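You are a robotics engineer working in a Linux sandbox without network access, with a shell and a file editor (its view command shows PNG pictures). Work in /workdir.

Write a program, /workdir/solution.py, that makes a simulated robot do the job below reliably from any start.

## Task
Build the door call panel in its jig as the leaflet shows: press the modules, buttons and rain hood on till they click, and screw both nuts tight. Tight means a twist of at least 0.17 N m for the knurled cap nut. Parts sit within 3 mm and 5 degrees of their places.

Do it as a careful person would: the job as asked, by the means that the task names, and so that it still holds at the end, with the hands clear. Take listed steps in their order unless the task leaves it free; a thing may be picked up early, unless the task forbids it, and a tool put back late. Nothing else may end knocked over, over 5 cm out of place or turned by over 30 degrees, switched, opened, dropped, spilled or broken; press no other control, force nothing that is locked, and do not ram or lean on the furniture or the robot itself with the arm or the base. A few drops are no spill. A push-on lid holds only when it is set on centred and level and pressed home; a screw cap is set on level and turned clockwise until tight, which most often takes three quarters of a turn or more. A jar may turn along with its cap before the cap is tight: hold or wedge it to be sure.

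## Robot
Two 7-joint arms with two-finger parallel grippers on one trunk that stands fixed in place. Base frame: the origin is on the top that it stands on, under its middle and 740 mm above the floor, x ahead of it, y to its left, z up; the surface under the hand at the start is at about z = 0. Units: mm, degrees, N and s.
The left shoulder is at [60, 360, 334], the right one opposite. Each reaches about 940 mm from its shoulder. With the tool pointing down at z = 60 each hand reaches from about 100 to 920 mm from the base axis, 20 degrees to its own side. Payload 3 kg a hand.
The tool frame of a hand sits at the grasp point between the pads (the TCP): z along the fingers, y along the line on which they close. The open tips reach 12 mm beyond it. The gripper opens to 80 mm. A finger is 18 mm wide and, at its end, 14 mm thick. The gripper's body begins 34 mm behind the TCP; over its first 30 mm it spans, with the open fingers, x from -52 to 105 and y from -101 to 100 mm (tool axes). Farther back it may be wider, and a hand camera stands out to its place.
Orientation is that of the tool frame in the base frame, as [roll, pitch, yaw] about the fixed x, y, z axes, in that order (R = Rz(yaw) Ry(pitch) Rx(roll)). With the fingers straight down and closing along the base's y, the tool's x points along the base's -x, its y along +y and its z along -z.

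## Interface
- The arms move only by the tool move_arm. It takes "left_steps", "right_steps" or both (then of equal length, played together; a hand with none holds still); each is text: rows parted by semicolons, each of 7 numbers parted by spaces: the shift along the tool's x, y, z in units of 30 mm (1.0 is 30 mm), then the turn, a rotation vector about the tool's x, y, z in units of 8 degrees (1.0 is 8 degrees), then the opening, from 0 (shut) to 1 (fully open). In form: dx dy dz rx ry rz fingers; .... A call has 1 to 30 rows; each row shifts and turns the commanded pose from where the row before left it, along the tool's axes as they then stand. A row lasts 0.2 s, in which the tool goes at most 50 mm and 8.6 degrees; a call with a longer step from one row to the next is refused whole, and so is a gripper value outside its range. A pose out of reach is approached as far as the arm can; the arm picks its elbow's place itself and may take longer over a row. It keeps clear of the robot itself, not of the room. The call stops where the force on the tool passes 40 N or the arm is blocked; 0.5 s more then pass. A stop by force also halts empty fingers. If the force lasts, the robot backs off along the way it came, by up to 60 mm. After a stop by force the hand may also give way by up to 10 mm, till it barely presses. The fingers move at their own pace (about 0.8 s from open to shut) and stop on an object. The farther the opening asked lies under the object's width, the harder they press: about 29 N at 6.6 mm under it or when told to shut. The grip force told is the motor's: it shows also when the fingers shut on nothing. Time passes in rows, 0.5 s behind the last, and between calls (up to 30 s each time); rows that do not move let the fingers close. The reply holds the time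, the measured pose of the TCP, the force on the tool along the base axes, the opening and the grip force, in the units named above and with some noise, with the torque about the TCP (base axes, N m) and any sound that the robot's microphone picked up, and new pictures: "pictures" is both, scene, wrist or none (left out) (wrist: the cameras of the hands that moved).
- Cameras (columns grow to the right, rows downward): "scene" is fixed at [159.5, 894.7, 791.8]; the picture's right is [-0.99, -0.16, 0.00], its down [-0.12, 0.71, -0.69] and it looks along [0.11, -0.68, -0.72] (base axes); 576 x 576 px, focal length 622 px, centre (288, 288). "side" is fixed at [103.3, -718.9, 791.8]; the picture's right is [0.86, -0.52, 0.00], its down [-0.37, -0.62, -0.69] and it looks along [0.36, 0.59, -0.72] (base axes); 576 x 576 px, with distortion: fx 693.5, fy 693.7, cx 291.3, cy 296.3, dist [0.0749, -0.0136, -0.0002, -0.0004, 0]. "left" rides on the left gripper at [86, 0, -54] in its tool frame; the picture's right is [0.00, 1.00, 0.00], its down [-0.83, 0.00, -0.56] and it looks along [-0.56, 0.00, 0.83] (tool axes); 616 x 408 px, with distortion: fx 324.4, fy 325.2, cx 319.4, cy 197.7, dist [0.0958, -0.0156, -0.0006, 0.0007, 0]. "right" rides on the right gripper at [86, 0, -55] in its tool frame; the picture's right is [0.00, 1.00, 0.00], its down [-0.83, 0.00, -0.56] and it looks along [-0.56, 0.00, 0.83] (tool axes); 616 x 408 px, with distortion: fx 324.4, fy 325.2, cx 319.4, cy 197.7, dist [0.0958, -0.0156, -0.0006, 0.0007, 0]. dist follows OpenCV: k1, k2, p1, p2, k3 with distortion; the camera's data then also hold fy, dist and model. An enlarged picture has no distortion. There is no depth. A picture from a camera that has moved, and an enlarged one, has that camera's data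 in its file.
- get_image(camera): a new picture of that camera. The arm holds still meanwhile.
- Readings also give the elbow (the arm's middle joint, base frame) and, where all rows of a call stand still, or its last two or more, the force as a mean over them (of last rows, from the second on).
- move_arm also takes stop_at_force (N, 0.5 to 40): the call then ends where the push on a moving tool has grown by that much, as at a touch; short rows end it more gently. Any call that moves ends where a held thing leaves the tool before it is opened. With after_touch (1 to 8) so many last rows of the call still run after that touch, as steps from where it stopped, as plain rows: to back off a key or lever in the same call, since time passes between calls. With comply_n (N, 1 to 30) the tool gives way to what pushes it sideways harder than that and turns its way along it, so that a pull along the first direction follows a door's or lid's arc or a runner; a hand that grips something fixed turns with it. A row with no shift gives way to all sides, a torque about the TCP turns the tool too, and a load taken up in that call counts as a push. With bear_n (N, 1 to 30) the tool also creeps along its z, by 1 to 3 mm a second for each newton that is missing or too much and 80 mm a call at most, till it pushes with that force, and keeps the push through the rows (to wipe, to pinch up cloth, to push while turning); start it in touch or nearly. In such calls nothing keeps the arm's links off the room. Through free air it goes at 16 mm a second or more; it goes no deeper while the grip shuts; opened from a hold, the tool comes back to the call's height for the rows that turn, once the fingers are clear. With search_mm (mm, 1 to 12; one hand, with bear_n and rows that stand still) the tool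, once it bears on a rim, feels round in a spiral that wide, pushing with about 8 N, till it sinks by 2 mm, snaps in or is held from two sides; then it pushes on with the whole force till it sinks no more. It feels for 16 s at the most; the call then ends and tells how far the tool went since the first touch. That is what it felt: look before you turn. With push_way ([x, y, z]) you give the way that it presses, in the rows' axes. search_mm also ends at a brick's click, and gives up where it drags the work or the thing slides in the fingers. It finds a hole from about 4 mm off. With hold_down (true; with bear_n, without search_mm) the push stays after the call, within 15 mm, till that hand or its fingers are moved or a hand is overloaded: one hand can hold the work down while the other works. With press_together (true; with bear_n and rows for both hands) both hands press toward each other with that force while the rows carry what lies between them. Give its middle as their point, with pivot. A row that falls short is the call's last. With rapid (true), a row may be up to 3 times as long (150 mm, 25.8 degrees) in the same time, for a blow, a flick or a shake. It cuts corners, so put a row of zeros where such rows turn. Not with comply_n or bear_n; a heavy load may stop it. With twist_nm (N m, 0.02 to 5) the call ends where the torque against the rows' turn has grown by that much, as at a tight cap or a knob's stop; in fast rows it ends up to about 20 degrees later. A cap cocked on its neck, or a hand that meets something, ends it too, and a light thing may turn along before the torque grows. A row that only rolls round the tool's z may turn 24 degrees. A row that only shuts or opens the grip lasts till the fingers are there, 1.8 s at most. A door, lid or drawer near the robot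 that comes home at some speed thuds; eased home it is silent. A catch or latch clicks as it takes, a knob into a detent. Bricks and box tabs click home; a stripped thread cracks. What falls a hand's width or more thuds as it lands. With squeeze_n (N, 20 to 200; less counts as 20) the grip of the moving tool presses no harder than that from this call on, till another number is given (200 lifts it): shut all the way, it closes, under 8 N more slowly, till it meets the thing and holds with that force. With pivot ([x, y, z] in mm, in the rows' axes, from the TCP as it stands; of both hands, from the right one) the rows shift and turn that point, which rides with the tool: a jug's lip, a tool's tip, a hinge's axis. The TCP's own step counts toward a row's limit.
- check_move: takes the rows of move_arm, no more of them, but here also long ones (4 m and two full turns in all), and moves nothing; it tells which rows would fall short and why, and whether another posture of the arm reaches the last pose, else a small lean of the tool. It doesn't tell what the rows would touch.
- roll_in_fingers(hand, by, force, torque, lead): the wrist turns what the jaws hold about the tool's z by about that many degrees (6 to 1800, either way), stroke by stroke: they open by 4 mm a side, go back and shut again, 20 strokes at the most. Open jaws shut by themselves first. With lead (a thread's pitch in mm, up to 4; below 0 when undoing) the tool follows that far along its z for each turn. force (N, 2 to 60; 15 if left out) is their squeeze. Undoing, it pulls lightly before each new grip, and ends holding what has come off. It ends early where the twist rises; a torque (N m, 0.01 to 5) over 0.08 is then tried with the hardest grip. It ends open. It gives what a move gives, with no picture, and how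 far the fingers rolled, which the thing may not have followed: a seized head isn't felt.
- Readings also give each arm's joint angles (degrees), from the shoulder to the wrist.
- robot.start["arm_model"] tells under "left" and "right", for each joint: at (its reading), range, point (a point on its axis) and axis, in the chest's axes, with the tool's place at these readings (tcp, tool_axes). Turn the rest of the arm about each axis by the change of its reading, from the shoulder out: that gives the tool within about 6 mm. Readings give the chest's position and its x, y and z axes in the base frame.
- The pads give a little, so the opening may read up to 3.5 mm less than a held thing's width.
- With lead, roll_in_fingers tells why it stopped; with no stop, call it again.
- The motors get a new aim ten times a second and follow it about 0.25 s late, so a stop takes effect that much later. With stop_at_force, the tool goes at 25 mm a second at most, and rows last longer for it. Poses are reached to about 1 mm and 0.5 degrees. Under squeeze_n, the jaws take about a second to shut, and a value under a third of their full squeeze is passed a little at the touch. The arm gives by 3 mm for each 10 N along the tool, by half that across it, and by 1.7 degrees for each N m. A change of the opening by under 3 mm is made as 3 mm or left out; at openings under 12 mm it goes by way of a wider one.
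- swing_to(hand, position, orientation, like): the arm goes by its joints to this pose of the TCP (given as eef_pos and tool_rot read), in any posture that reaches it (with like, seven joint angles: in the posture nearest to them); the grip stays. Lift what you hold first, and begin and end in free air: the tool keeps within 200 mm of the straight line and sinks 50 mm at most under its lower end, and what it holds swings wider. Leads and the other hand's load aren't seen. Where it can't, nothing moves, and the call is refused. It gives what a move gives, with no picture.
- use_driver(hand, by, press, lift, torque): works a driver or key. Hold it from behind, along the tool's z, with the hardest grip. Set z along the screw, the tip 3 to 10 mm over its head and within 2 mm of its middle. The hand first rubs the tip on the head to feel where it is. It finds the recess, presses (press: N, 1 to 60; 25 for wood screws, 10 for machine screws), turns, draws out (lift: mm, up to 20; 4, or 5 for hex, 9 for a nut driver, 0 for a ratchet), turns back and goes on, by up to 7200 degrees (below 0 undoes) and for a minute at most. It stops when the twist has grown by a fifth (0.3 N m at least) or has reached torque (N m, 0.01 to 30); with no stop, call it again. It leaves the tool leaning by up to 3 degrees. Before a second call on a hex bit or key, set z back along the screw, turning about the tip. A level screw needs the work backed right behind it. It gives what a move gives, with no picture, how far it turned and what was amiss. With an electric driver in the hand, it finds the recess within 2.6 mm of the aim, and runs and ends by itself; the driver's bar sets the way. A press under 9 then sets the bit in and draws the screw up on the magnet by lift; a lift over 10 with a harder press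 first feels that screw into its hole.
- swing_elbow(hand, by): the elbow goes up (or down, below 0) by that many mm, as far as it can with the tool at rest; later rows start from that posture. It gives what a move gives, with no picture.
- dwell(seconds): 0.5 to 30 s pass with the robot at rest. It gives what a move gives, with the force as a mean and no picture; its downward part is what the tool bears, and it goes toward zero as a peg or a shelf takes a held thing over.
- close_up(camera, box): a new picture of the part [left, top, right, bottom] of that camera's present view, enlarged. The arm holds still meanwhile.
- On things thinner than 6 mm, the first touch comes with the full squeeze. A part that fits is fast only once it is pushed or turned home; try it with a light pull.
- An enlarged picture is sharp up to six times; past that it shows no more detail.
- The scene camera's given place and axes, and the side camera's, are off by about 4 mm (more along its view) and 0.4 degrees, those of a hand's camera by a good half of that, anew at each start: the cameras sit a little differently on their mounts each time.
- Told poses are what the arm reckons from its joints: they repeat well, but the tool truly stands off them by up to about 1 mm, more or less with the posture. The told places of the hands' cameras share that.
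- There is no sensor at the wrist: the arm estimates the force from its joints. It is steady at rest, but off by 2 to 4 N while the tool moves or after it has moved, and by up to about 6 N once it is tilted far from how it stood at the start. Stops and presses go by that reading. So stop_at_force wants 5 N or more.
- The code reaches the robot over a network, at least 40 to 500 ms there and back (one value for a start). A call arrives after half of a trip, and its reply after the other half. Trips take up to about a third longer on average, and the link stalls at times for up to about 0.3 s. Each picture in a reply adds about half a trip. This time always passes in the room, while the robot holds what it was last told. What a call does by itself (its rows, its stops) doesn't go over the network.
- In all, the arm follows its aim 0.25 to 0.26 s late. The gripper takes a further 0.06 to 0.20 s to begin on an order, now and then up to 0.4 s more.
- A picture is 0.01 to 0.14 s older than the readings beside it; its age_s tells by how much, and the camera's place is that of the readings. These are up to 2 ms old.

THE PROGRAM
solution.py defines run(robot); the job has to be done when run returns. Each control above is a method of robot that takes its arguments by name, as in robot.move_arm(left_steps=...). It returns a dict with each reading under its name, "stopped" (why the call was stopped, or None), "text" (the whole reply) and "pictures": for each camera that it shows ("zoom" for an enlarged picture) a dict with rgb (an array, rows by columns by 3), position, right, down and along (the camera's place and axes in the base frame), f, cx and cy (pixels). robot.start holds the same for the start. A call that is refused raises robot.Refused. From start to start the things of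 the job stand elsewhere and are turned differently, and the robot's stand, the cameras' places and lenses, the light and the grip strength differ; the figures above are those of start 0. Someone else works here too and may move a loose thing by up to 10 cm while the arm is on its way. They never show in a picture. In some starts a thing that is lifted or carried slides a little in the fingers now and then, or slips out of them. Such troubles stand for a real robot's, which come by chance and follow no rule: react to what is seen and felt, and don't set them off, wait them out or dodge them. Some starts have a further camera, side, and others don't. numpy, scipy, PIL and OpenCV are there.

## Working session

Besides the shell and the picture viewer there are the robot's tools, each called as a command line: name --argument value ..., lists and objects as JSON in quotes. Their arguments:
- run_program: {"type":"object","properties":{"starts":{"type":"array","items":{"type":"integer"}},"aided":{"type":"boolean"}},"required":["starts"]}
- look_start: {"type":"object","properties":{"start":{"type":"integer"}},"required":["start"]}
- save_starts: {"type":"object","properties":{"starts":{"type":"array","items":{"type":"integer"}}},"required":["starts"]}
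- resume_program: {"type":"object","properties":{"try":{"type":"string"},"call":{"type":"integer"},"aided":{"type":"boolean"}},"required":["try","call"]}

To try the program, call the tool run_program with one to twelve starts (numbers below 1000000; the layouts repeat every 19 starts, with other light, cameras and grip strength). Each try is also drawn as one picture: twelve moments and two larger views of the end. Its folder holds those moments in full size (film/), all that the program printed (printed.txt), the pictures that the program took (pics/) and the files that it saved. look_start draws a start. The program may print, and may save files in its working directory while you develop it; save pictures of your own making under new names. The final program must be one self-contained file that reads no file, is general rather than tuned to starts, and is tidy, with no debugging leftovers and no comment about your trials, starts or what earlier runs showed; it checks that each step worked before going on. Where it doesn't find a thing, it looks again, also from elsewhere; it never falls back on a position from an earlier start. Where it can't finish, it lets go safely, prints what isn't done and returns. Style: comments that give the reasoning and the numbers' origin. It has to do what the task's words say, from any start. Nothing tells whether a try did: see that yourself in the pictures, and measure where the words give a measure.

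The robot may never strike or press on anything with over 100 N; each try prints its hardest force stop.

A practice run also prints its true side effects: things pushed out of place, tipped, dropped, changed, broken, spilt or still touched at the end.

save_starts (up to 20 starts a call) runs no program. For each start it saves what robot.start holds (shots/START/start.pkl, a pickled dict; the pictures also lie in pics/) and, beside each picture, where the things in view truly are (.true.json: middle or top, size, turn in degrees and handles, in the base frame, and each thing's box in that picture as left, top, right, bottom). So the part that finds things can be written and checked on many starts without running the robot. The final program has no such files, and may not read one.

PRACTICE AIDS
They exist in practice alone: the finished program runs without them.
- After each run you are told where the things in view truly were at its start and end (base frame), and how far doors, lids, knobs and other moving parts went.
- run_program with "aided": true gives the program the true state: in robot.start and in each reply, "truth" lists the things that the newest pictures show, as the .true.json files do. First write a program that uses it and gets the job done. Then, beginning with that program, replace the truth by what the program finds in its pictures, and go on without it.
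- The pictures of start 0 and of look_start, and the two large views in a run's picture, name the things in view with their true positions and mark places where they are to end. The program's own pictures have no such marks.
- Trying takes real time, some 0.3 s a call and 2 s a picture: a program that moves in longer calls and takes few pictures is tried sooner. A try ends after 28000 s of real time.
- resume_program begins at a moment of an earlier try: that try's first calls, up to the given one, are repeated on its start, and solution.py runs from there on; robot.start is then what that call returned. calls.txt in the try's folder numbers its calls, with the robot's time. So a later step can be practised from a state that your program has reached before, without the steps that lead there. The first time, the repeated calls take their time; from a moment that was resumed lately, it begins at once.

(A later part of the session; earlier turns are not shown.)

View /workdir/view/a.png

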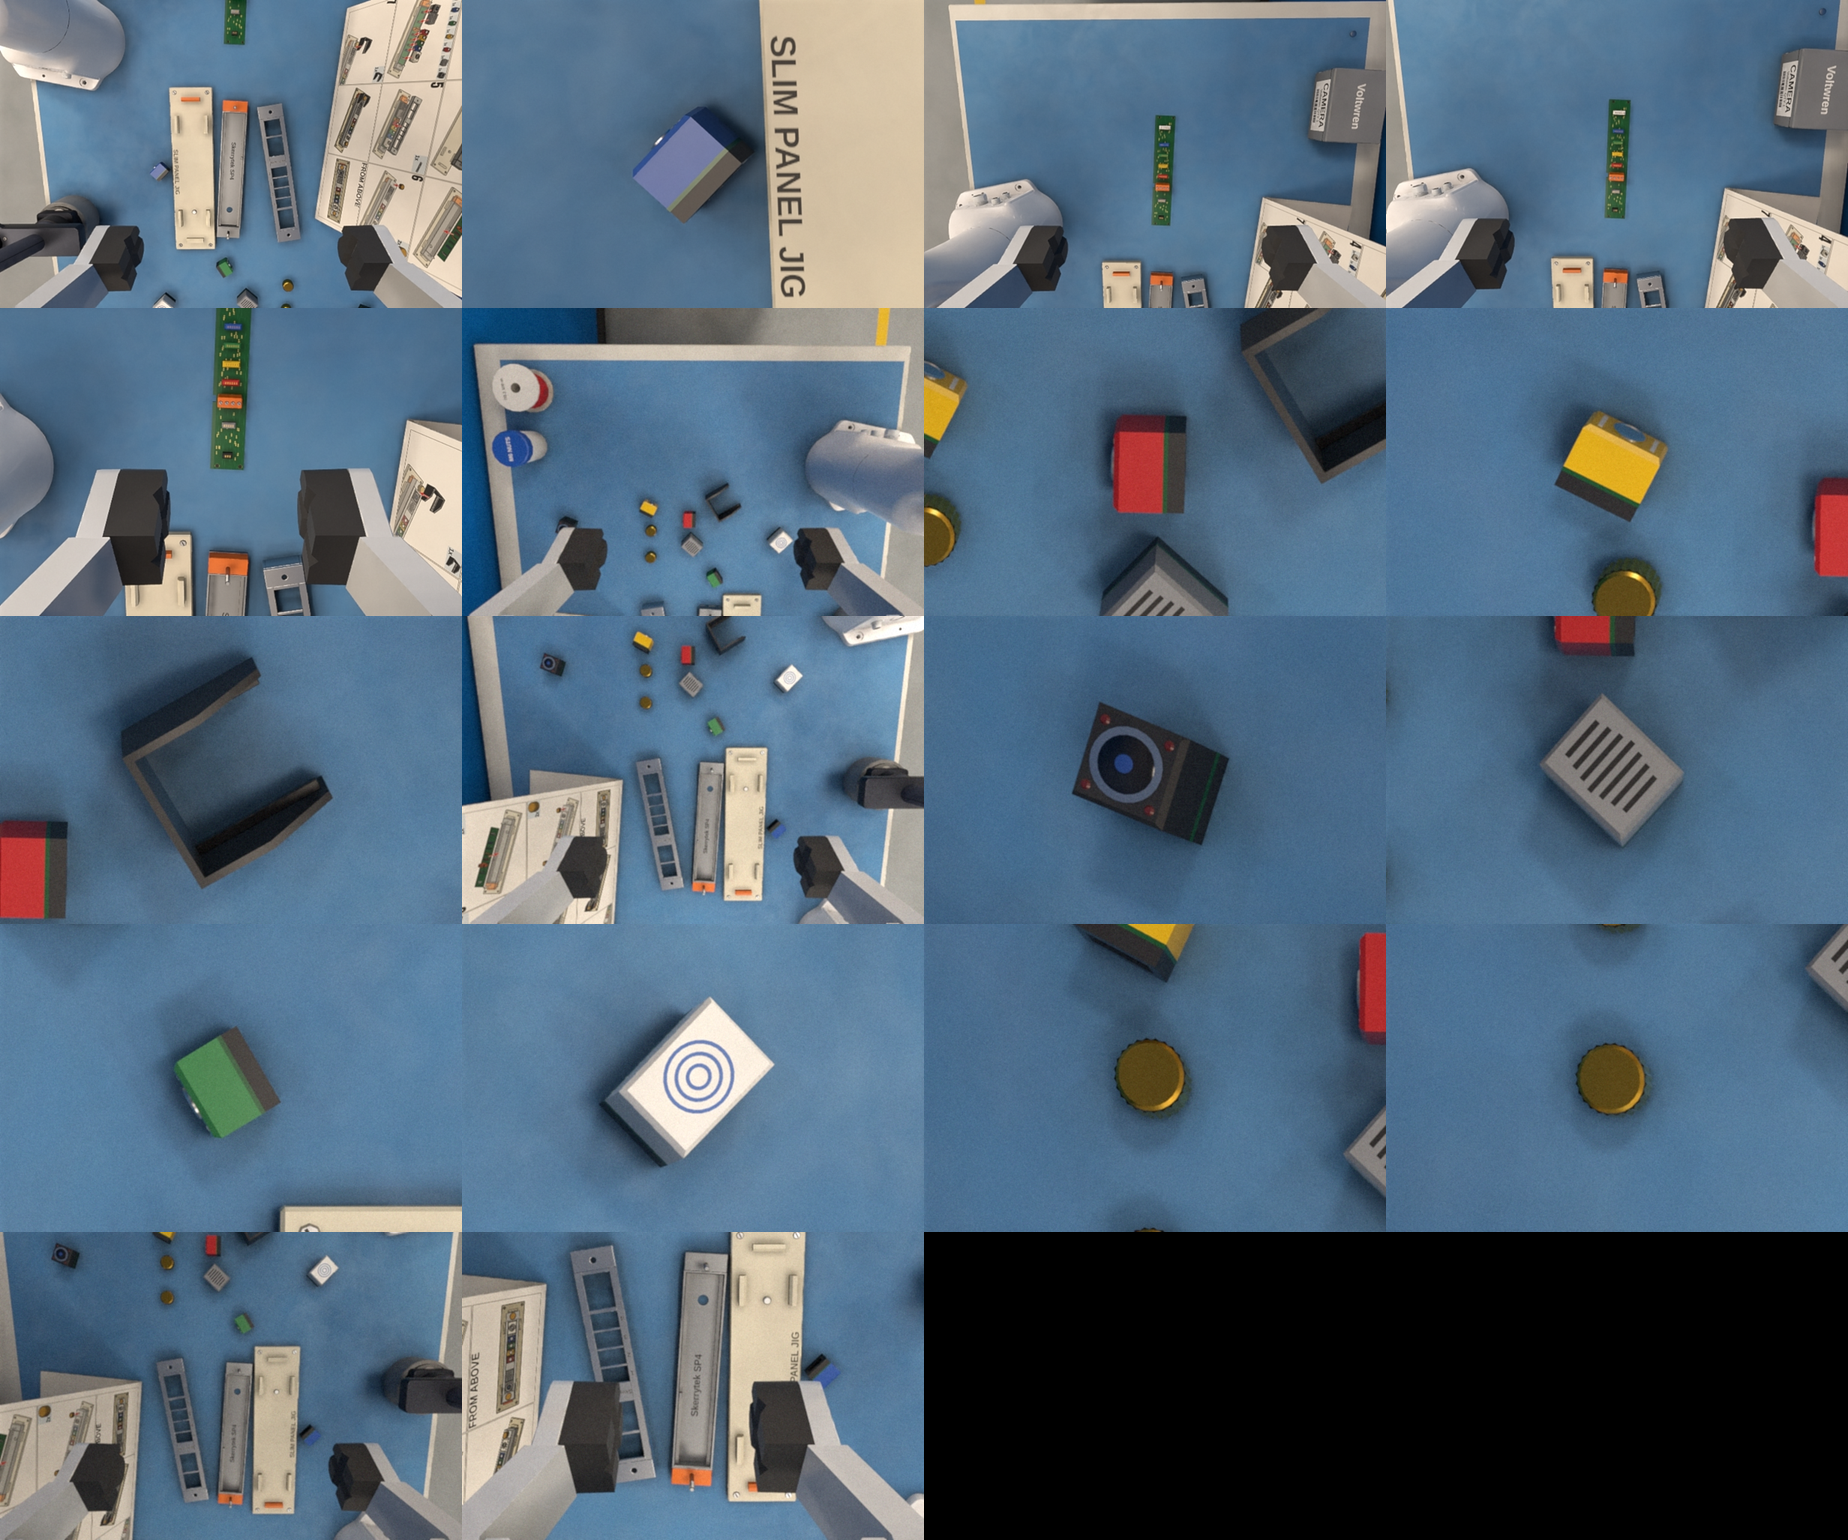

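run_program --starts '[1009,1010,1011,1012,1013,1014,1015,1016,1017,1018,1019,1020]' --aided true

```text
start 1009: the program ran to its end; ended at 56 s after 47 calls; force stops 0; side effects: none; picture: runs/023_start1009/film.png
truly, at the start (base frame, mm): panel backplate middle [330.0, 85.0, 21.0], turned -90.0 degrees; long bus board middle [461.0, 370.0, 9.0], turned -9.0 degrees; panel fascia middle [471.0, 118.0, 10.0], turned -91.0 degrees; camera module middle [324.0, -313.0, 13.0], turned -162.0 degrees; speaker module middle [529.0, -307.0, 13.0], turned 99.0 degrees; red flat button middle [345.0, -129.0, 9.0], turned -70.0 degrees; yellow flat button middle [401.0, 20.0, 9.0], turned -20.0 degrees; green flat button middle [428.0, -281.0, 9.0], turned -62.0 degrees; blue flat button middle [472.0, -382.0, 9.0], turned -151.0 degrees; reader module middle [477.0, -178.0, 13.0], turned -149.0 degrees; knurled cap nut middle [404.0, -218.0, 7.0], turned -68.0 degrees; knurled cap nut middle [164.0, -16.0, 7.0], turned -79.0 degrees; rain hood middle [306.0, -222.0, 17.0], turned -94.0 degrees; leaflet middle [648.0, 36.0, 133.0], turned -87.0 degrees; sealed screw tub middle [696.0, -450.0, 32.0], turned -86.0 degrees
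truly, at the end (base frame, mm): panel backplate middle [330.0, 85.0, 21.0], turned -90.0 degrees; long bus board middle [461.0, 370.0, 9.0], turned -9.0 degrees; panel fascia middle [471.0, 118.0, 10.0], turned -91.0 degrees; camera module middle [324.0, -313.0, 13.0], turned -162.0 degrees; speaker module middle [529.0, -307.0, 13.0], turned 99.0 degrees; red flat button middle [345.0, -129.0, 9.0], turned -70.0 degrees; yellow flat button middle [401.0, 20.0, 9.0], turned -20.0 degrees; green flat button middle [428.0, -281.0, 9.0], turned -62.0 degrees; blue flat button middle [472.0, -382.0, 9.0], turned -151.0 degrees; reader module middle [477.0, -178.0, 13.0], turned -149.0 degrees; knurled cap nut middle [404.0, -218.0, 7.0], turned -68.0 degrees; knurled cap nut middle [164.0, -16.0, 7.0], turned -79.0 degrees; rain hood middle [306.0, -222.0, 17.0], turned -94.0 degrees
left 220 [[ 45. -27.   0. 130. -18.  96. -44.]] [0.]
15.9 [ 44.3 -27.    0.4 130.  -18.1  95.7 -44.3]
left 590 [[ -19.  -48.    0.  149.  -26.   71. -102.]] [0.]
22.2 [ -17.2  -47.7   -1.3  149.2  -26.9   71.6 -101.3]
right -450 [[ 10. -49.   0. 148. -26.  86. -77.]] [0.]
43.9 [ 1.040e+01 -4.900e+01 -1.000e-01  1.477e+02 -2.580e+01  8.670e+01
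 -7.690e+01]
right -110 [[ 54. -12.   0. 116. -15.  98. -35.]] [0.]
48.9 [ 52.3 -12.    1.5 115.8 -14.9  97.5 -35.4]

start 1010: the program ran to its end; ended at 49 s after 49 calls; force stops 0; side effects: none; picture: runs/023_start1010/film.png
truly, at the start (base frame, mm): panel backplate middle [388.0, 16.0, 21.0], turned -90.0 degrees; long bus board middle [171.0, 201.0, 9.0], turned 59.0 degrees; panel fascia middle [457.0, 119.0, 10.0], turned -92.0 degrees; camera module middle [445.0, -127.0, 13.0], turned 9.0 degrees; speaker module middle [191.0, -313.0, 13.0], turned 113.0 degrees; red flat button middle [467.0, -310.0, 9.0], turned 70.0 degrees; yellow flat button middle [385.0, -396.0, 9.0], turned -102.0 degrees; green flat button middle [172.0, -235.0, 9.0], turned -17.0 degrees; blue flat button middle [365.0, -215.0, 9.0], turned -162.0 degrees; reader module middle [486.0, -393.0, 13.0], turned 55.0 degrees; knurled cap nut middle [349.0, -313.0, 7.0], turned 65.0 degrees; knurled cap nut middle [441.0, -234.0, 7.0], turned 109.0 degrees; rain hood middle [247.0, -526.0, 17.0], turned -85.0 degrees; leaflet middle [645.0, -1.0, 133.0], turned -98.0 degrees; sealed screw tub middle [696.0, -550.0, 32.0], turned -86.0 degrees; wire reel middle [686.0, -660.0, 24.0], turned -83.0 degrees
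truly, at the end (base frame, mm): panel backplate middle [388.0, 16.0, 21.0], turned -90.0 degrees; long bus board middle [171.0, 201.0, 9.0], turned 59.0 degrees; panel fascia middle [457.0, 119.0, 10.0], turned -92.0 degrees; camera module middle [445.0, -127.0, 13.0], turned 9.0 degrees; speaker module middle [191.0, -313.0, 13.0], turned 113.0 degrees; red flat button middle [467.0, -310.0, 9.0], turned 70.0 degrees; yellow flat button middle [385.0, -396.0, 9.0], turned -102.0 degrees; green flat button middle [172.0, -235.0, 9.0], turned -17.0 degrees; blue flat button middle [365.0, -215.0, 9.0], turned -162.0 degrees; reader module middle [486.0, -393.0, 13.0], turned 55.0 degrees; knurled cap nut middle [349.0, -313.0, 7.0], turned 65.0 degrees; knurled cap nut middle [441.0, -234.0, 7.0], turned 109.0 degrees; rain hood middle [247.0, -526.0, 17.0], turned -85.0 degrees
left 220 [[ 45. -27.   0. 130. -18.  96. -44.]] [0.]
14.1 [ 43.8 -27.2   0.8 130.2 -18.1  95.3 -44.4]
left 590 [[ -19.  -47.    0.  149.  -26.   71. -102.]] [0.]
20.1 [ -17.3  -47.3   -1.3  148.9  -26.8   71.7 -101.4]
right -450 [[ 10. -49.   0. 148. -26.  87. -77.]] [0.]
40.2 [ 10.4 -49.7  -0.2 148.1 -25.8  86.7 -77.1]
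right -110 [[ 54. -12.   0. 116. -15.  98. -35.]] [0.]
44.4 [ 51.8 -12.4   2.1 116.1 -14.7  97.3 -35.6]

start 1011: the program ran to its end; ended at 78 s after 52 calls; force stops 0; side effects: none; picture: runs/023_start1011/film.png
truly, at the start (base frame, mm): panel backplate middle [356.0, 270.0, 21.0], turned -88.0 degrees; long bus board middle [169.0, 540.0, 9.0], turned -116.0 degrees; panel fascia middle [435.0, 274.0, 10.0], turned -88.0 degrees; camera module middle [513.0, -26.0, 13.0], turned 7.0 degrees; speaker module middle [205.0, -93.0, 13.0], turned -92.0 degrees; red flat button middle [155.0, 136.0, 9.0], turned -134.0 degrees; yellow flat button middle [440.0, -92.0, 9.0], turned 39.0 degrees; green flat button middle [517.0, 101.0, 9.0], turned 161.0 degrees; blue flat button middle [142.0, 36.0, 9.0], turned 104.0 degrees; reader module middle [407.0, 65.0, 13.0], turned -173.0 degrees; knurled cap nut middle [38.0, -77.0, 7.0], turned 85.0 degrees; knurled cap nut middle [373.0, 8.0, 7.0], turned 46.0 degrees; rain hood middle [415.0, -176.0, 17.0], turned 96.0 degrees; sealed screw tub middle [696.0, -250.0, 32.0], turned -86.0 degrees; leaflet middle [643.0, 365.0, 133.0], turned -97.0 degrees; wire reel middle [686.0, -360.0, 24.0], turned -83.0 degrees
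truly, at the end (base frame, mm): panel backplate middle [356.0, 270.0, 21.0], turned -88.0 degrees; long bus board middle [169.0, 540.0, 9.0], turned -116.0 degrees; panel fascia middle [435.0, 274.0, 10.0], turned -88.0 degrees; camera module middle [513.0, -26.0, 13.0], turned 7.0 degrees; speaker module middle [205.0, -93.0, 13.0], turned -92.0 degrees; red flat button middle [155.0, 136.0, 9.0], turned -134.0 degrees; yellow flat button middle [440.0, -92.0, 9.0], turned 39.0 degrees; green flat button middle [517.0, 101.0, 9.0], turned 161.0 degrees; blue flat button middle [142.0, 36.0, 9.0], turned 104.0 degrees; reader module middle [407.0, 65.0, 13.0], turned -173.0 degrees; knurled cap nut middle [38.0, -77.0, 7.0], turned 85.0 degrees; knurled cap nut middle [373.0, 8.0, 7.0], turned 46.0 degrees; rain hood middle [415.0, -176.0, 17.0], turned 96.0 degrees
left 220 [[ 45. -27.   0. 130. -18.  96. -44.]] [0.]
21.2 [ 44.6 -26.9   0.2 129.9 -18.3  95.8 -44.1]
left 590 [[ -19.  -47.    0.  149.  -26.   71. -102.]] [0.]
34.1 [ -17.4  -47.3   -1.1  148.9  -26.7   71.8 -101.2]
right -450 [[ 10. -49.   0. 148. -26.  87. -77.]] [0.]
60.1 [ 10.8 -49.3  -0.3 148.  -25.9  86.8 -76.7]
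right -110 [[ 54. -12.   0. 116. -15.  98. -35.]] [0.]
67.8 [ 52.2 -12.2   1.6 116.  -14.9  97.4 -35.6]

start 1012: the program ran to its end; ended at 48 s after 48 calls; force stops 0; side effects: none; picture: runs/023_start1012/film.png
truly, at the start (base frame, mm): panel backplate middle [359.0, 318.0, 21.0], turned -81.0 degrees; long bus board middle [277.0, 592.0, 9.0], turned 48.0 degrees; panel fascia middle [469.0, 442.0, 10.0], turned -88.0 degrees; camera module middle [505.0, -20.0, 13.0], turned -48.0 degrees; speaker module middle [295.0, -129.0, 13.0], turned 125.0 degrees; red flat button middle [102.0, 202.0, 9.0], turned 68.0 degrees; yellow flat button middle [130.0, 64.0, 9.0], turned -22.0 degrees; green flat button middle [442.0, 224.0, 9.0], turned 42.0 degrees; blue flat button middle [381.0, 113.0, 9.0], turned 149.0 degrees; reader module middle [277.0, -266.0, 13.0], turned 7.0 degrees; knurled cap nut middle [416.0, -231.0, 7.0], turned -146.0 degrees; knurled cap nut middle [220.0, 25.0, 7.0], turned -175.0 degrees; rain hood middle [343.0, -39.0, 17.0], turned -37.0 degrees; leaflet middle [646.0, 264.0, 133.0], turned -91.0 degrees; sealed screw tub middle [696.0, -250.0, 32.0], turned -86.0 degrees; wire reel middle [686.0, -360.0, 24.0], turned -83.0 degrees
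truly, at the end (base frame, mm): panel backplate middle [359.0, 318.0, 21.0], turned -81.0 degrees; long bus board middle [277.0, 592.0, 9.0], turned 48.0 degrees; panel fascia middle [469.0, 442.0, 10.0], turned -88.0 degrees; camera module middle [505.0, -20.0, 13.0], turned -48.0 degrees; speaker module middle [295.0, -129.0, 13.0], turned 125.0 degrees; red flat button middle [102.0, 202.0, 9.0], turned 68.0 degrees; yellow flat button middle [130.0, 64.0, 9.0], turned -22.0 degrees; green flat button middle [442.0, 224.0, 9.0], turned 42.0 degrees; blue flat button middle [381.0, 113.0, 9.0], turned 149.0 degrees; reader module middle [277.0, -266.0, 13.0], turned 7.0 degrees; knurled cap nut middle [416.0, -231.0, 7.0], turned -146.0 degrees; knurled cap nut middle [220.0, 25.0, 7.0], turned -175.0 degrees; rain hood middle [343.0, -39.0, 17.0], turned -37.0 degrees
left 220 [[ 45. -27.   0. 130. -18.  96. -44.]] [0.]
14.8 [ 44.6 -27.1   0.3 130.1 -18.3  95.6 -44.1]
left 590 [[ -19.  -47.    0.  149.  -26.   71. -102.]] [0.]
21.4 [ -17.4  -47.6   -1.2  149.1  -26.8   71.6 -101.2]
right -450 [[ 10. -49.   0. 148. -26.  87. -77.]] [0.]
40.0 [ 1.020e+01 -4.920e+01 -1.000e-01  1.478e+02 -2.570e+01  8.680e+01
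 -7.700e+01]
right -110 [[ 54. -12.   0. 116. -15.  98. -35.]] [0.]
43.6 [ 52.2 -12.4   1.9 116.2 -14.9  97.6 -35.2]

start 1013: the program ran to its end; ended at 60 s after 50 calls; force stops 0; side effects: none; picture: runs/023_start1013/film.png
truly, at the start (base frame, mm): panel backplate middle [344.0, 181.0, 21.0], turned -88.0 degrees; long bus board middle [357.0, 591.0, 9.0], turned 127.0 degrees; panel fascia middle [439.0, 266.0, 10.0], turned 87.0 degrees; camera module middle [300.0, -125.0, 13.0], turned 167.0 degrees; speaker module middle [400.0, -5.0, 13.0], turned -120.0 degrees; red flat button middle [246.0, -73.0, 9.0], turned 115.0 degrees; yellow flat button middle [304.0, -58.0, 9.0], turned -18.0 degrees; green flat button middle [368.0, -145.0, 9.0], turned 98.0 degrees; blue flat button middle [493.0, -303.0, 9.0], turned 34.0 degrees; reader module middle [187.0, -62.0, 13.0], turned 76.0 degrees; knurled cap nut middle [374.0, -213.0, 7.0], turned -174.0 degrees; knurled cap nut middle [454.0, 47.0, 7.0], turned 1.0 degrees; rain hood middle [450.0, -201.0, 17.0], turned 116.0 degrees; leaflet middle [655.0, 157.0, 133.0], turned -83.0 degrees; sealed screw tub middle [696.0, -350.0, 32.0], turned -86.0 degrees; wire reel middle [686.0, -460.0, 24.0], turned -83.0 degrees
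truly, at the end (base frame, mm): panel backplate middle [344.0, 181.0, 21.0], turned -88.0 degrees; long bus board middle [357.0, 591.0, 9.0], turned 127.0 degrees; panel fascia middle [439.0, 266.0, 10.0], turned 87.0 degrees; camera module middle [300.0, -125.0, 13.0], turned 167.0 degrees; speaker module middle [400.0, -5.0, 13.0], turned -120.0 degrees; red flat button middle [246.0, -73.0, 9.0], turned 115.0 degrees; yellow flat button middle [304.0, -58.0, 9.0], turned -18.0 degrees; green flat button middle [368.0, -145.0, 9.0], turned 98.0 degrees; blue flat button middle [493.0, -303.0, 9.0], turned 34.0 degrees; reader module middle [187.0, -62.0, 13.0], turned 76.0 degrees; knurled cap nut middle [374.0, -213.0, 7.0], turned -174.0 degrees; knurled cap nut middle [454.0, 47.0, 7.0], turned 1.0 degrees; rain hood middle [450.0, -201.0, 17.0], turned 116.0 degrees
left 220 [[ 45. -27.   0. 130. -18.  96. -44.]] [0.]
18.7 [ 44.3 -27.2   0.4 130.2 -18.3  95.3 -44.2]
left 590 [[ -19.  -47.    0.  149.  -26.   71. -102.]] [0.]
25.2 [ -17.5  -47.3   -1.2  148.9  -26.5   71.7 -101.5]
right -450 [[ 10. -49.   0. 148. -26.  87. -77.]] [0.]
46.5 [ 1.04e+01 -4.94e+01 -1.00e-01  1.48e+02 -2.57e+01  8.68e+01 -7.68e+01]
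right -110 [[ 54. -12.   0. 116. -15.  98. -35.]] [0.]
53.0 [ 52.4 -12.3   1.6 116.  -14.9  97.4 -35.4]

start 1014: the program ran to its end; ended at 57 s after 51 calls; force stops 0; side effects: none; picture: runs/023_start1014/film.png
truly, at the start (base frame, mm): panel backplate middle [353.0, 278.0, 21.0], turned 97.0 degrees; long bus board middle [418.0, 579.0, 9.0], turned 92.0 degrees; panel fascia middle [437.0, 223.0, 10.0], turned -89.0 degrees; camera module middle [299.0, -210.0, 13.0], turned 178.0 degrees; speaker module middle [407.0, -58.0, 13.0], turned 160.0 degrees; red flat button middle [158.0, -120.0, 9.0], turned -129.0 degrees; yellow flat button middle [327.0, 71.0, 9.0], turned 134.0 degrees; green flat button middle [176.0, 105.0, 9.0], turned -99.0 degrees; blue flat button middle [548.0, -178.0, 9.0], turned 93.0 degrees; reader module middle [470.0, -39.0, 13.0], turned -141.0 degrees; knurled cap nut middle [320.0, -55.0, 7.0], turned -62.0 degrees; knurled cap nut middle [404.0, 6.0, 7.0], turned 153.0 degrees; rain hood middle [97.0, 118.0, 17.0], turned -168.0 degrees; leaflet middle [629.0, 262.0, 133.0], turned -76.0 degrees; sealed screw tub middle [696.0, -300.0, 32.0], turned -86.0 degrees
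truly, at the end (base frame, mm): panel backplate middle [353.0, 278.0, 21.0], turned 97.0 degrees; long bus board middle [418.0, 579.0, 9.0], turned 92.0 degrees; panel fascia middle [437.0, 223.0, 10.0], turned -89.0 degrees; camera module middle [299.0, -210.0, 13.0], turned 178.0 degrees; speaker module middle [407.0, -58.0, 13.0], turned 160.0 degrees; red flat button middle [158.0, -120.0, 9.0], turned -129.0 degrees; yellow flat button middle [327.0, 71.0, 9.0], turned 134.0 degrees; green flat button middle [176.0, 105.0, 9.0], turned -99.0 degrees; blue flat button middle [548.0, -178.0, 9.0], turned 93.0 degrees; reader module middle [470.0, -39.0, 13.0], turned -141.0 degrees; knurled cap nut middle [320.0, -55.0, 7.0], turned -62.0 degrees; knurled cap nut middle [404.0, 6.0, 7.0], turned 153.0 degrees; rain hood middle [97.0, 118.0, 17.0], turned -168.0 degrees
left 220 [[ 45. -27.   0. 130. -18.  96. -44.]] [0.]
19.7 [ 44.5 -26.9   0.3 129.9 -18.1  95.8 -44.1]
left 590 [[ -19.  -48.    0.  149.  -26.   71. -102.]] [0.]
29.2 [ -17.2  -47.6   -1.3  149.1  -26.8   71.9 -101.2]
right -450 [[ 10. -49.   0. 148. -26.  86. -77.]] [0.]
46.9 [ 1.030e+01 -4.890e+01 -1.000e-01  1.477e+02 -2.600e+01  8.640e+01
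 -7.710e+01]
right -110 [[ 54. -12.   0. 116. -15.  98. -35.]] [0.]
52.6 [ 52.7 -12.2   0.9 115.9 -15.   97.4 -35.7]

start 1015: the program ran to its end; ended at 62 s after 49 calls; force stops 0; side effects: none; picture: runs/023_start1015/film.png
truly, at the start (base frame, mm): panel backplate middle [354.0, 300.0, 21.0], turned -96.0 degrees; long bus board middle [246.0, 691.0, 9.0], turned -9.0 degrees; panel fascia middle [447.0, 261.0, 10.0], turned -93.0 degrees; camera module middle [386.0, -52.0, 13.0], turned 78.0 degrees; speaker module middle [532.0, 88.0, 13.0], turned -166.0 degrees; red flat button middle [305.0, -99.0, 9.0], turned 58.0 degrees; yellow flat button middle [108.0, -218.0, 9.0], turned 135.0 degrees; green flat button middle [294.0, -31.0, 9.0], turned -50.0 degrees; blue flat button middle [132.0, 108.0, 9.0], turned 66.0 degrees; reader module middle [395.0, 7.0, 13.0], turned 73.0 degrees; knurled cap nut middle [199.0, 131.0, 7.0], turned -62.0 degrees; knurled cap nut middle [645.0, 70.0, 7.0], turned 42.0 degrees; rain hood middle [367.0, -230.0, 17.0], turned -63.0 degrees; sealed screw tub middle [696.0, -250.0, 32.0], turned -86.0 degrees; wire reel middle [686.0, -360.0, 24.0], turned -83.0 degrees; leaflet middle [641.0, 348.0, 133.0], turned -79.0 degrees
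truly, at the end (base frame, mm): panel backplate middle [354.0, 300.0, 21.0], turned -96.0 degrees; long bus board middle [246.0, 691.0, 9.0], turned -9.0 degrees; panel fascia middle [447.0, 261.0, 10.0], turned -93.0 degrees; camera module middle [386.0, -52.0, 13.0], turned 78.0 degrees; speaker module middle [532.0, 88.0, 13.0], turned -166.0 degrees; red flat button middle [305.0, -99.0, 9.0], turned 58.0 degrees; yellow flat button middle [108.0, -218.0, 9.0], turned 135.0 degrees; green flat button middle [294.0, -31.0, 9.0], turned -50.0 degrees; blue flat button middle [132.0, 108.0, 9.0], turned 66.0 degrees; reader module middle [395.0, 7.0, 13.0], turned 73.0 degrees; knurled cap nut middle [199.0, 131.0, 7.0], turned -62.0 degrees; knurled cap nut middle [645.0, 70.0, 7.0], turned 42.0 degrees; rain hood middle [367.0, -230.0, 17.0], turned -63.0 degrees
left 220 [[ 45. -27.   0. 130. -18.  96. -44.]] [0.]
19.4 [ 4.470e+01 -2.710e+01  1.000e-01  1.301e+02 -1.830e+01  9.550e+01
 -4.390e+01]
left 590 [[ -19.  -47.    0.  149.  -26.   71. -102.]] [0.]
27.9 [ -17.4  -47.4   -1.1  149.   -26.7   71.8 -101.2]
right -450 [[ 10. -49.   0. 148. -26.  87. -77.]] [0.]
50.8 [ 10.5 -48.9  -0.2 147.6 -25.7  86.8 -77. ]
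right -110 [[ 54. -12.   0. 116. -15.  98. -35.]] [0.]
55.0 [ 52.  -12.    1.8 115.6 -14.8  97.7 -35.5]

start 1016: the program ran to its end; ended at 59 s after 50 calls; force stops 0; side effects: none; picture: runs/023_start1016/film.png
truly, at the start (base frame, mm): panel backplate middle [346.0, 123.0, 21.0], turned -93.0 degrees; long bus board middle [365.0, 414.0, 9.0], turned 4.0 degrees; panel fascia middle [436.0, 92.0, 10.0], turned -95.0 degrees; camera module middle [188.0, -112.0, 13.0], turned -124.0 degrees; speaker module middle [282.0, -123.0, 13.0], turned 99.0 degrees; red flat button middle [163.0, 120.0, 9.0], turned 141.0 degrees; yellow flat button middle [334.0, -329.0, 9.0], turned 43.0 degrees; green flat button middle [186.0, 11.0, 9.0], turned -43.0 degrees; blue flat button middle [212.0, -242.0, 9.0], turned -92.0 degrees; reader module middle [329.0, -185.0, 13.0], turned -169.0 degrees; knurled cap nut middle [432.0, -126.0, 7.0], turned 157.0 degrees; knurled cap nut middle [47.0, -91.0, 7.0], turned 42.0 degrees; rain hood middle [423.0, -245.0, 17.0], turned 84.0 degrees; leaflet middle [612.0, 172.0, 133.0], turned -88.0 degrees; sealed screw tub middle [696.0, -350.0, 32.0], turned -86.0 degrees; wire reel middle [686.0, -460.0, 24.0], turned -83.0 degrees
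truly, at the end (base frame, mm): panel backplate middle [346.0, 123.0, 21.0], turned -93.0 degrees; long bus board middle [365.0, 414.0, 9.0], turned 4.0 degrees; panel fascia middle [436.0, 92.0, 10.0], turned -95.0 degrees; camera module middle [188.0, -112.0, 13.0], turned -124.0 degrees; speaker module middle [282.0, -123.0, 13.0], turned 99.0 degrees; red flat button middle [163.0, 120.0, 9.0], turned 141.0 degrees; yellow flat button middle [334.0, -329.0, 9.0], turned 43.0 degrees; green flat button middle [186.0, 11.0, 9.0], turned -43.0 degrees; blue flat button middle [212.0, -242.0, 9.0], turned -92.0 degrees; reader module middle [329.0, -185.0, 13.0], turned -169.0 degrees; knurled cap nut middle [432.0, -126.0, 7.0], turned 157.0 degrees; knurled cap nut middle [47.0, -91.0, 7.0], turned 42.0 degrees; rain hood middle [423.0, -245.0, 17.0], turned 84.0 degrees
left 220 [[ 45. -27.   0. 130. -18.  96. -44.]] [0.]
15.9 [ 43.8 -27.2   0.9 130.1 -17.9  95.7 -44.4]
left 590 [[ -19.  -48.    0.  149.  -26.   71. -102.]] [0.]
22.6 [ -17.5  -47.6   -1.2  149.   -26.8   71.8 -101.4]
right -450 [[ 10. -49.   0. 148. -26.  87. -78.]] [0.]
46.0 [ 1.000e+01 -4.920e+01 -1.000e-01  1.478e+02 -2.590e+01  8.660e+01
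 -7.750e+01]
right -110 [[ 54. -12.   0. 116. -15.  98. -35.]] [0.]
53.1 [ 51.7 -12.7   2.  116.3 -14.9  97.3 -35.6]

start 1017: the program ran to its end; ended at 58 s after 49 calls; force stops 0; side effects: none; picture: runs/023_start1017/film.png
truly, at the start (base frame, mm): panel backplate middle [347.0, 82.0, 21.0], turned -91.0 degrees; long bus board middle [381.0, 500.0, 9.0], turned 167.0 degrees; panel fascia middle [439.0, 215.0, 10.0], turned -92.0 degrees; camera module middle [180.0, -19.0, 13.0], turned -163.0 degrees; speaker module middle [295.0, -219.0, 13.0], turned 133.0 degrees; red flat button middle [377.0, -146.0, 9.0], turned -147.0 degrees; yellow flat button middle [453.0, 0.0, 9.0], turned 53.0 degrees; green flat button middle [135.0, 114.0, 9.0], turned -15.0 degrees; blue flat button middle [195.0, 87.0, 9.0], turned -68.0 degrees; reader module middle [175.0, -158.0, 13.0], turned -56.0 degrees; knurled cap nut middle [301.0, -126.0, 7.0], turned 133.0 degrees; knurled cap nut middle [198.0, -92.0, 7.0], turned 163.0 degrees; rain hood middle [494.0, -193.0, 17.0], turned 51.0 degrees; leaflet middle [656.0, 160.0, 133.0], turned -84.0 degrees; sealed screw tub middle [696.0, -300.0, 32.0], turned -86.0 degrees; wire reel middle [686.0, -410.0, 24.0], turned -83.0 degrees
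truly, at the end (base frame, mm): panel backplate middle [347.0, 82.0, 21.0], turned -91.0 degrees; long bus board middle [381.0, 500.0, 9.0], turned 167.0 degrees; panel fascia middle [439.0, 215.0, 10.0], turned -92.0 degrees; camera module middle [180.0, -19.0, 13.0], turned -163.0 degrees; speaker module middle [295.0, -219.0, 13.0], turned 133.0 degrees; red flat button middle [377.0, -146.0, 9.0], turned -147.0 degrees; yellow flat button middle [453.0, 0.0, 9.0], turned 53.0 degrees; green flat button middle [135.0, 114.0, 9.0], turned -15.0 degrees; blue flat button middle [195.0, 87.0, 9.0], turned -68.0 degrees; reader module middle [175.0, -158.0, 13.0], turned -56.0 degrees; knurled cap nut middle [301.0, -126.0, 7.0], turned 133.0 degrees; knurled cap nut middle [198.0, -92.0, 7.0], turned 163.0 degrees; rain hood middle [494.0, -193.0, 17.0], turned 51.0 degrees
left 220 [[ 45. -27.   0. 130. -18.  96. -44.]] [0.]
19.3 [ 44.3 -27.2   0.3 130.1 -17.9  95.6 -44.3]
left 590 [[ -19.  -48.    0.  149.  -26.   71. -102.]] [0.]
26.2 [ -17.4  -47.8   -1.2  149.3  -26.8   71.5 -101.2]
right -450 [[ 10. -49.   0. 148. -26.  86. -78.]] [0.]
46.7 [ 10.  -49.3  -0.2 147.9 -25.8  86.2 -77.5]
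right -110 [[ 54. -12.   0. 116. -15.  98. -35.]] [0.]
50.8 [ 52.2 -12.6   1.4 116.2 -14.9  97.3 -35.6]

start 1018: the program ran to its end; ended at 61 s after 50 calls; force stops 0; side effects: none; picture: runs/023_start1018/film.png
truly, at the start (base frame, mm): panel backplate middle [354.0, 289.0, 21.0], turned -81.0 degrees; long bus board middle [347.0, 644.0, 9.0], turned 122.0 degrees; panel fascia middle [458.0, 318.0, 10.0], turned -86.0 degrees; camera module middle [119.0, -60.0, 13.0], turned 154.0 degrees; speaker module middle [220.0, -208.0, 13.0], turned 130.0 degrees; red flat button middle [544.0, -138.0, 9.0], turned 0.0 degrees; yellow flat button middle [378.0, -25.0, 9.0], turned 23.0 degrees; green flat button middle [173.0, 6.0, 9.0], turned -91.0 degrees; blue flat button middle [383.0, 41.0, 9.0], turned -20.0 degrees; reader module middle [462.0, -12.0, 13.0], turned 5.0 degrees; knurled cap nut middle [316.0, 94.0, 7.0], turned 108.0 degrees; knurled cap nut middle [477.0, -212.0, 7.0], turned -102.0 degrees; rain hood middle [322.0, -179.0, 17.0], turned -154.0 degrees; leaflet middle [645.0, 235.0, 133.0], turned -94.0 degrees; sealed screw tub middle [696.0, -250.0, 32.0], turned -86.0 degrees; wire reel middle [686.0, -360.0, 24.0], turned -83.0 degrees
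truly, at the end (base frame, mm): panel backplate middle [354.0, 289.0, 21.0], turned -81.0 degrees; long bus board middle [347.0, 644.0, 9.0], turned 122.0 degrees; panel fascia middle [458.0, 318.0, 10.0], turned -86.0 degrees; camera module middle [119.0, -60.0, 13.0], turned 154.0 degrees; speaker module middle [220.0, -208.0, 13.0], turned 130.0 degrees; red flat button middle [544.0, -138.0, 9.0], turned 0.0 degrees; yellow flat button middle [378.0, -25.0, 9.0], turned 23.0 degrees; green flat button middle [173.0, 6.0, 9.0], turned -91.0 degrees; blue flat button middle [383.0, 41.0, 9.0], turned -20.0 degrees; reader module middle [462.0, -12.0, 13.0], turned 5.0 degrees; knurled cap nut middle [316.0, 94.0, 7.0], turned 108.0 degrees; knurled cap nut middle [477.0, -212.0, 7.0], turned -102.0 degrees; rain hood middle [322.0, -179.0, 17.0], turned -154.0 degrees
left 220 [[ 45. -27.   0. 130. -18.  96. -44.]] [0.]
18.8 [ 44.5 -27.2   0.3 130.1 -18.3  95.8 -44.3]
left 590 [[ -19.  -47.    0.  149.  -26.   71. -102.]] [0.]
28.2 [ -17.4  -47.6   -1.1  149.1  -26.9   71.8 -101.3]
right -450 [[ 10. -49.   0. 148. -26.  87. -78.]] [0.]
50.3 [ 10.3 -49.5  -0.3 147.9 -25.8  86.8 -77.2]
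right -110 [[ 54. -12.   0. 116. -15.  98. -35.]] [0.]
54.5 [ 52.3 -12.5   1.4 116.1 -14.8  97.4 -35.3]

start 1019: the program ran to its end; ended at 59 s after 50 calls; force stops 0; side effects: none; picture: runs/023_start1019/film.png
truly, at the start (base frame, mm): panel backplate middle [344.0, 217.0, 21.0], turned -85.0 degrees; long bus board middle [434.0, 500.0, 9.0], turned 159.0 degrees; panel fascia middle [484.0, 178.0, 10.0], turned -79.0 degrees; camera module middle [134.0, 57.0, 13.0], turned -91.0 degrees; speaker module middle [261.0, 2.0, 13.0], turned 32.0 degrees; red flat button middle [336.0, -157.0, 9.0], turned -85.0 degrees; yellow flat button middle [455.0, -99.0, 9.0], turned 154.0 degrees; green flat button middle [56.0, 112.0, 9.0], turned -89.0 degrees; blue flat button middle [373.0, -74.0, 9.0], turned 64.0 degrees; reader module middle [367.0, -11.0, 13.0], turned 72.0 degrees; knurled cap nut middle [197.0, -137.0, 7.0], turned 161.0 degrees; knurled cap nut middle [467.0, -4.0, 7.0], turned -24.0 degrees; rain hood middle [591.0, -170.0, 17.0], turned 177.0 degrees; leaflet middle [665.0, 200.0, 133.0], turned -91.0 degrees; sealed screw tub middle [696.0, -300.0, 32.0], turned -86.0 degrees; wire reel middle [686.0, -410.0, 24.0], turned -83.0 degrees
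truly, at the end (base frame, mm): panel backplate middle [344.0, 217.0, 21.0], turned -85.0 degrees; long bus board middle [434.0, 500.0, 9.0], turned 159.0 degrees; panel fascia middle [484.0, 178.0, 10.0], turned -79.0 degrees; camera module middle [134.0, 57.0, 13.0], turned -91.0 degrees; speaker module middle [261.0, 2.0, 13.0], turned 32.0 degrees; red flat button middle [336.0, -157.0, 9.0], turned -85.0 degrees; yellow flat button middle [455.0, -99.0, 9.0], turned 154.0 degrees; green flat button middle [56.0, 112.0, 9.0], turned -89.0 degrees; blue flat button middle [373.0, -74.0, 9.0], turned 64.0 degrees; reader module middle [367.0, -11.0, 13.0], turned 72.0 degrees; knurled cap nut middle [197.0, -137.0, 7.0], turned 161.0 degrees; knurled cap nut middle [467.0, -4.0, 7.0], turned -24.0 degrees; rain hood middle [591.0, -170.0, 17.0], turned 177.0 degrees
left 220 [[ 45. -27.   0. 130. -18.  96. -44.]] [0.]
18.8 [ 44.5 -27.    0.2 129.9 -18.3  95.7 -44.2]
left 590 [[ -19.  -47.    0.  149.  -26.   71. -102.]] [0.]
27.8 [ -17.4  -47.5   -1.2  149.   -26.8   71.7 -101.3]
right -450 [[ 10. -49.   0. 148. -26.  87. -77.]] [0.]
48.6 [ 10.5 -49.3  -0.3 147.8 -25.7  87.  -77.1]
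right -110 [[ 54. -12.   0. 116. -15.  98. -35.]] [0.]
52.5 [ 52.8 -12.4   1.1 116.  -14.8  97.6 -35.5]

start 1020: the program ran to its end; ended at 67 s after 50 calls; force stops 0; side effects: none; picture: runs/023_start1020/film.png
truly, at the start (base frame, mm): panel backplate middle [309.0, 254.0, 21.0], turned -90.0 degrees; long bus board middle [252.0, 504.0, 9.0], turned -172.0 degrees; panel fascia middle [393.0, 213.0, 10.0], turned -87.0 degrees; camera module middle [271.0, -162.0, 13.0], turned -72.0 degrees; speaker module middle [286.0, -98.0, 13.0], turned -179.0 degrees; red flat button middle [322.0, -229.0, 9.0], turned -152.0 degrees; yellow flat button middle [489.0, -200.0, 9.0], turned 63.0 degrees; green flat button middle [242.0, -36.0, 9.0], turned 94.0 degrees; blue flat button middle [307.0, 14.0, 9.0], turned -26.0 degrees; reader module middle [439.0, -278.0, 13.0], turned 25.0 degrees; knurled cap nut middle [218.0, -174.0, 7.0], turned -149.0 degrees; knurled cap nut middle [524.0, -66.0, 7.0], turned -148.0 degrees; rain hood middle [369.0, -143.0, 17.0], turned -88.0 degrees; leaflet middle [605.0, 205.0, 133.0], turned -91.0 degrees; sealed screw tub middle [646.0, -300.0, 32.0], turned -86.0 degrees; wire reel middle [636.0, -410.0, 24.0], turned -83.0 degrees
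truly, at the end (base frame, mm): panel backplate middle [309.0, 254.0, 21.0], turned -90.0 degrees; long bus board middle [252.0, 504.0, 9.0], turned -172.0 degrees; panel fascia middle [393.0, 213.0, 10.0], turned -87.0 degrees; camera module middle [271.0, -162.0, 13.0], turned -72.0 degrees; speaker module middle [286.0, -98.0, 13.0], turned -179.0 degrees; red flat button middle [322.0, -229.0, 9.0], turned -152.0 degrees; yellow flat button middle [489.0, -200.0, 9.0], turned 63.0 degrees; green flat button middle [242.0, -36.0, 9.0], turned 94.0 degrees; blue flat button middle [307.0, 14.0, 9.0], turned -26.0 degrees; reader module middle [439.0, -278.0, 13.0], turned 25.0 degrees; knurled cap nut middle [218.0, -174.0, 7.0], turned -149.0 degrees; knurled cap nut middle [524.0, -66.0, 7.0], turned -148.0 degrees; rain hood middle [369.0, -143.0, 17.0], turned -88.0 degrees
left 220 [[ 45. -27.   0. 130. -18.  96. -44.]] [0.]
17.9 [ 44.2 -27.2   0.5 130.1 -18.3  95.6 -44.3]
left 590 [[ -19.  -48.    0.  149.  -26.   71. -102.]] [0.]
25.9 [ -17.3  -47.6   -1.3  149.1  -26.9   71.7 -101.4]
right -450 [[ 10. -49.   0. 148. -26.  87. -78.]] [0.]
48.2 [ 1.00e+01 -4.96e+01 -1.00e-01  1.48e+02 -2.59e+01  8.66e+01 -7.74e+01]
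right -110 [[ 54. -12.   0. 116. -15.  98. -35.]] [0.]
57.1 [ 51.8 -12.5   1.8 116.1 -14.8  97.6 -35.9]
```

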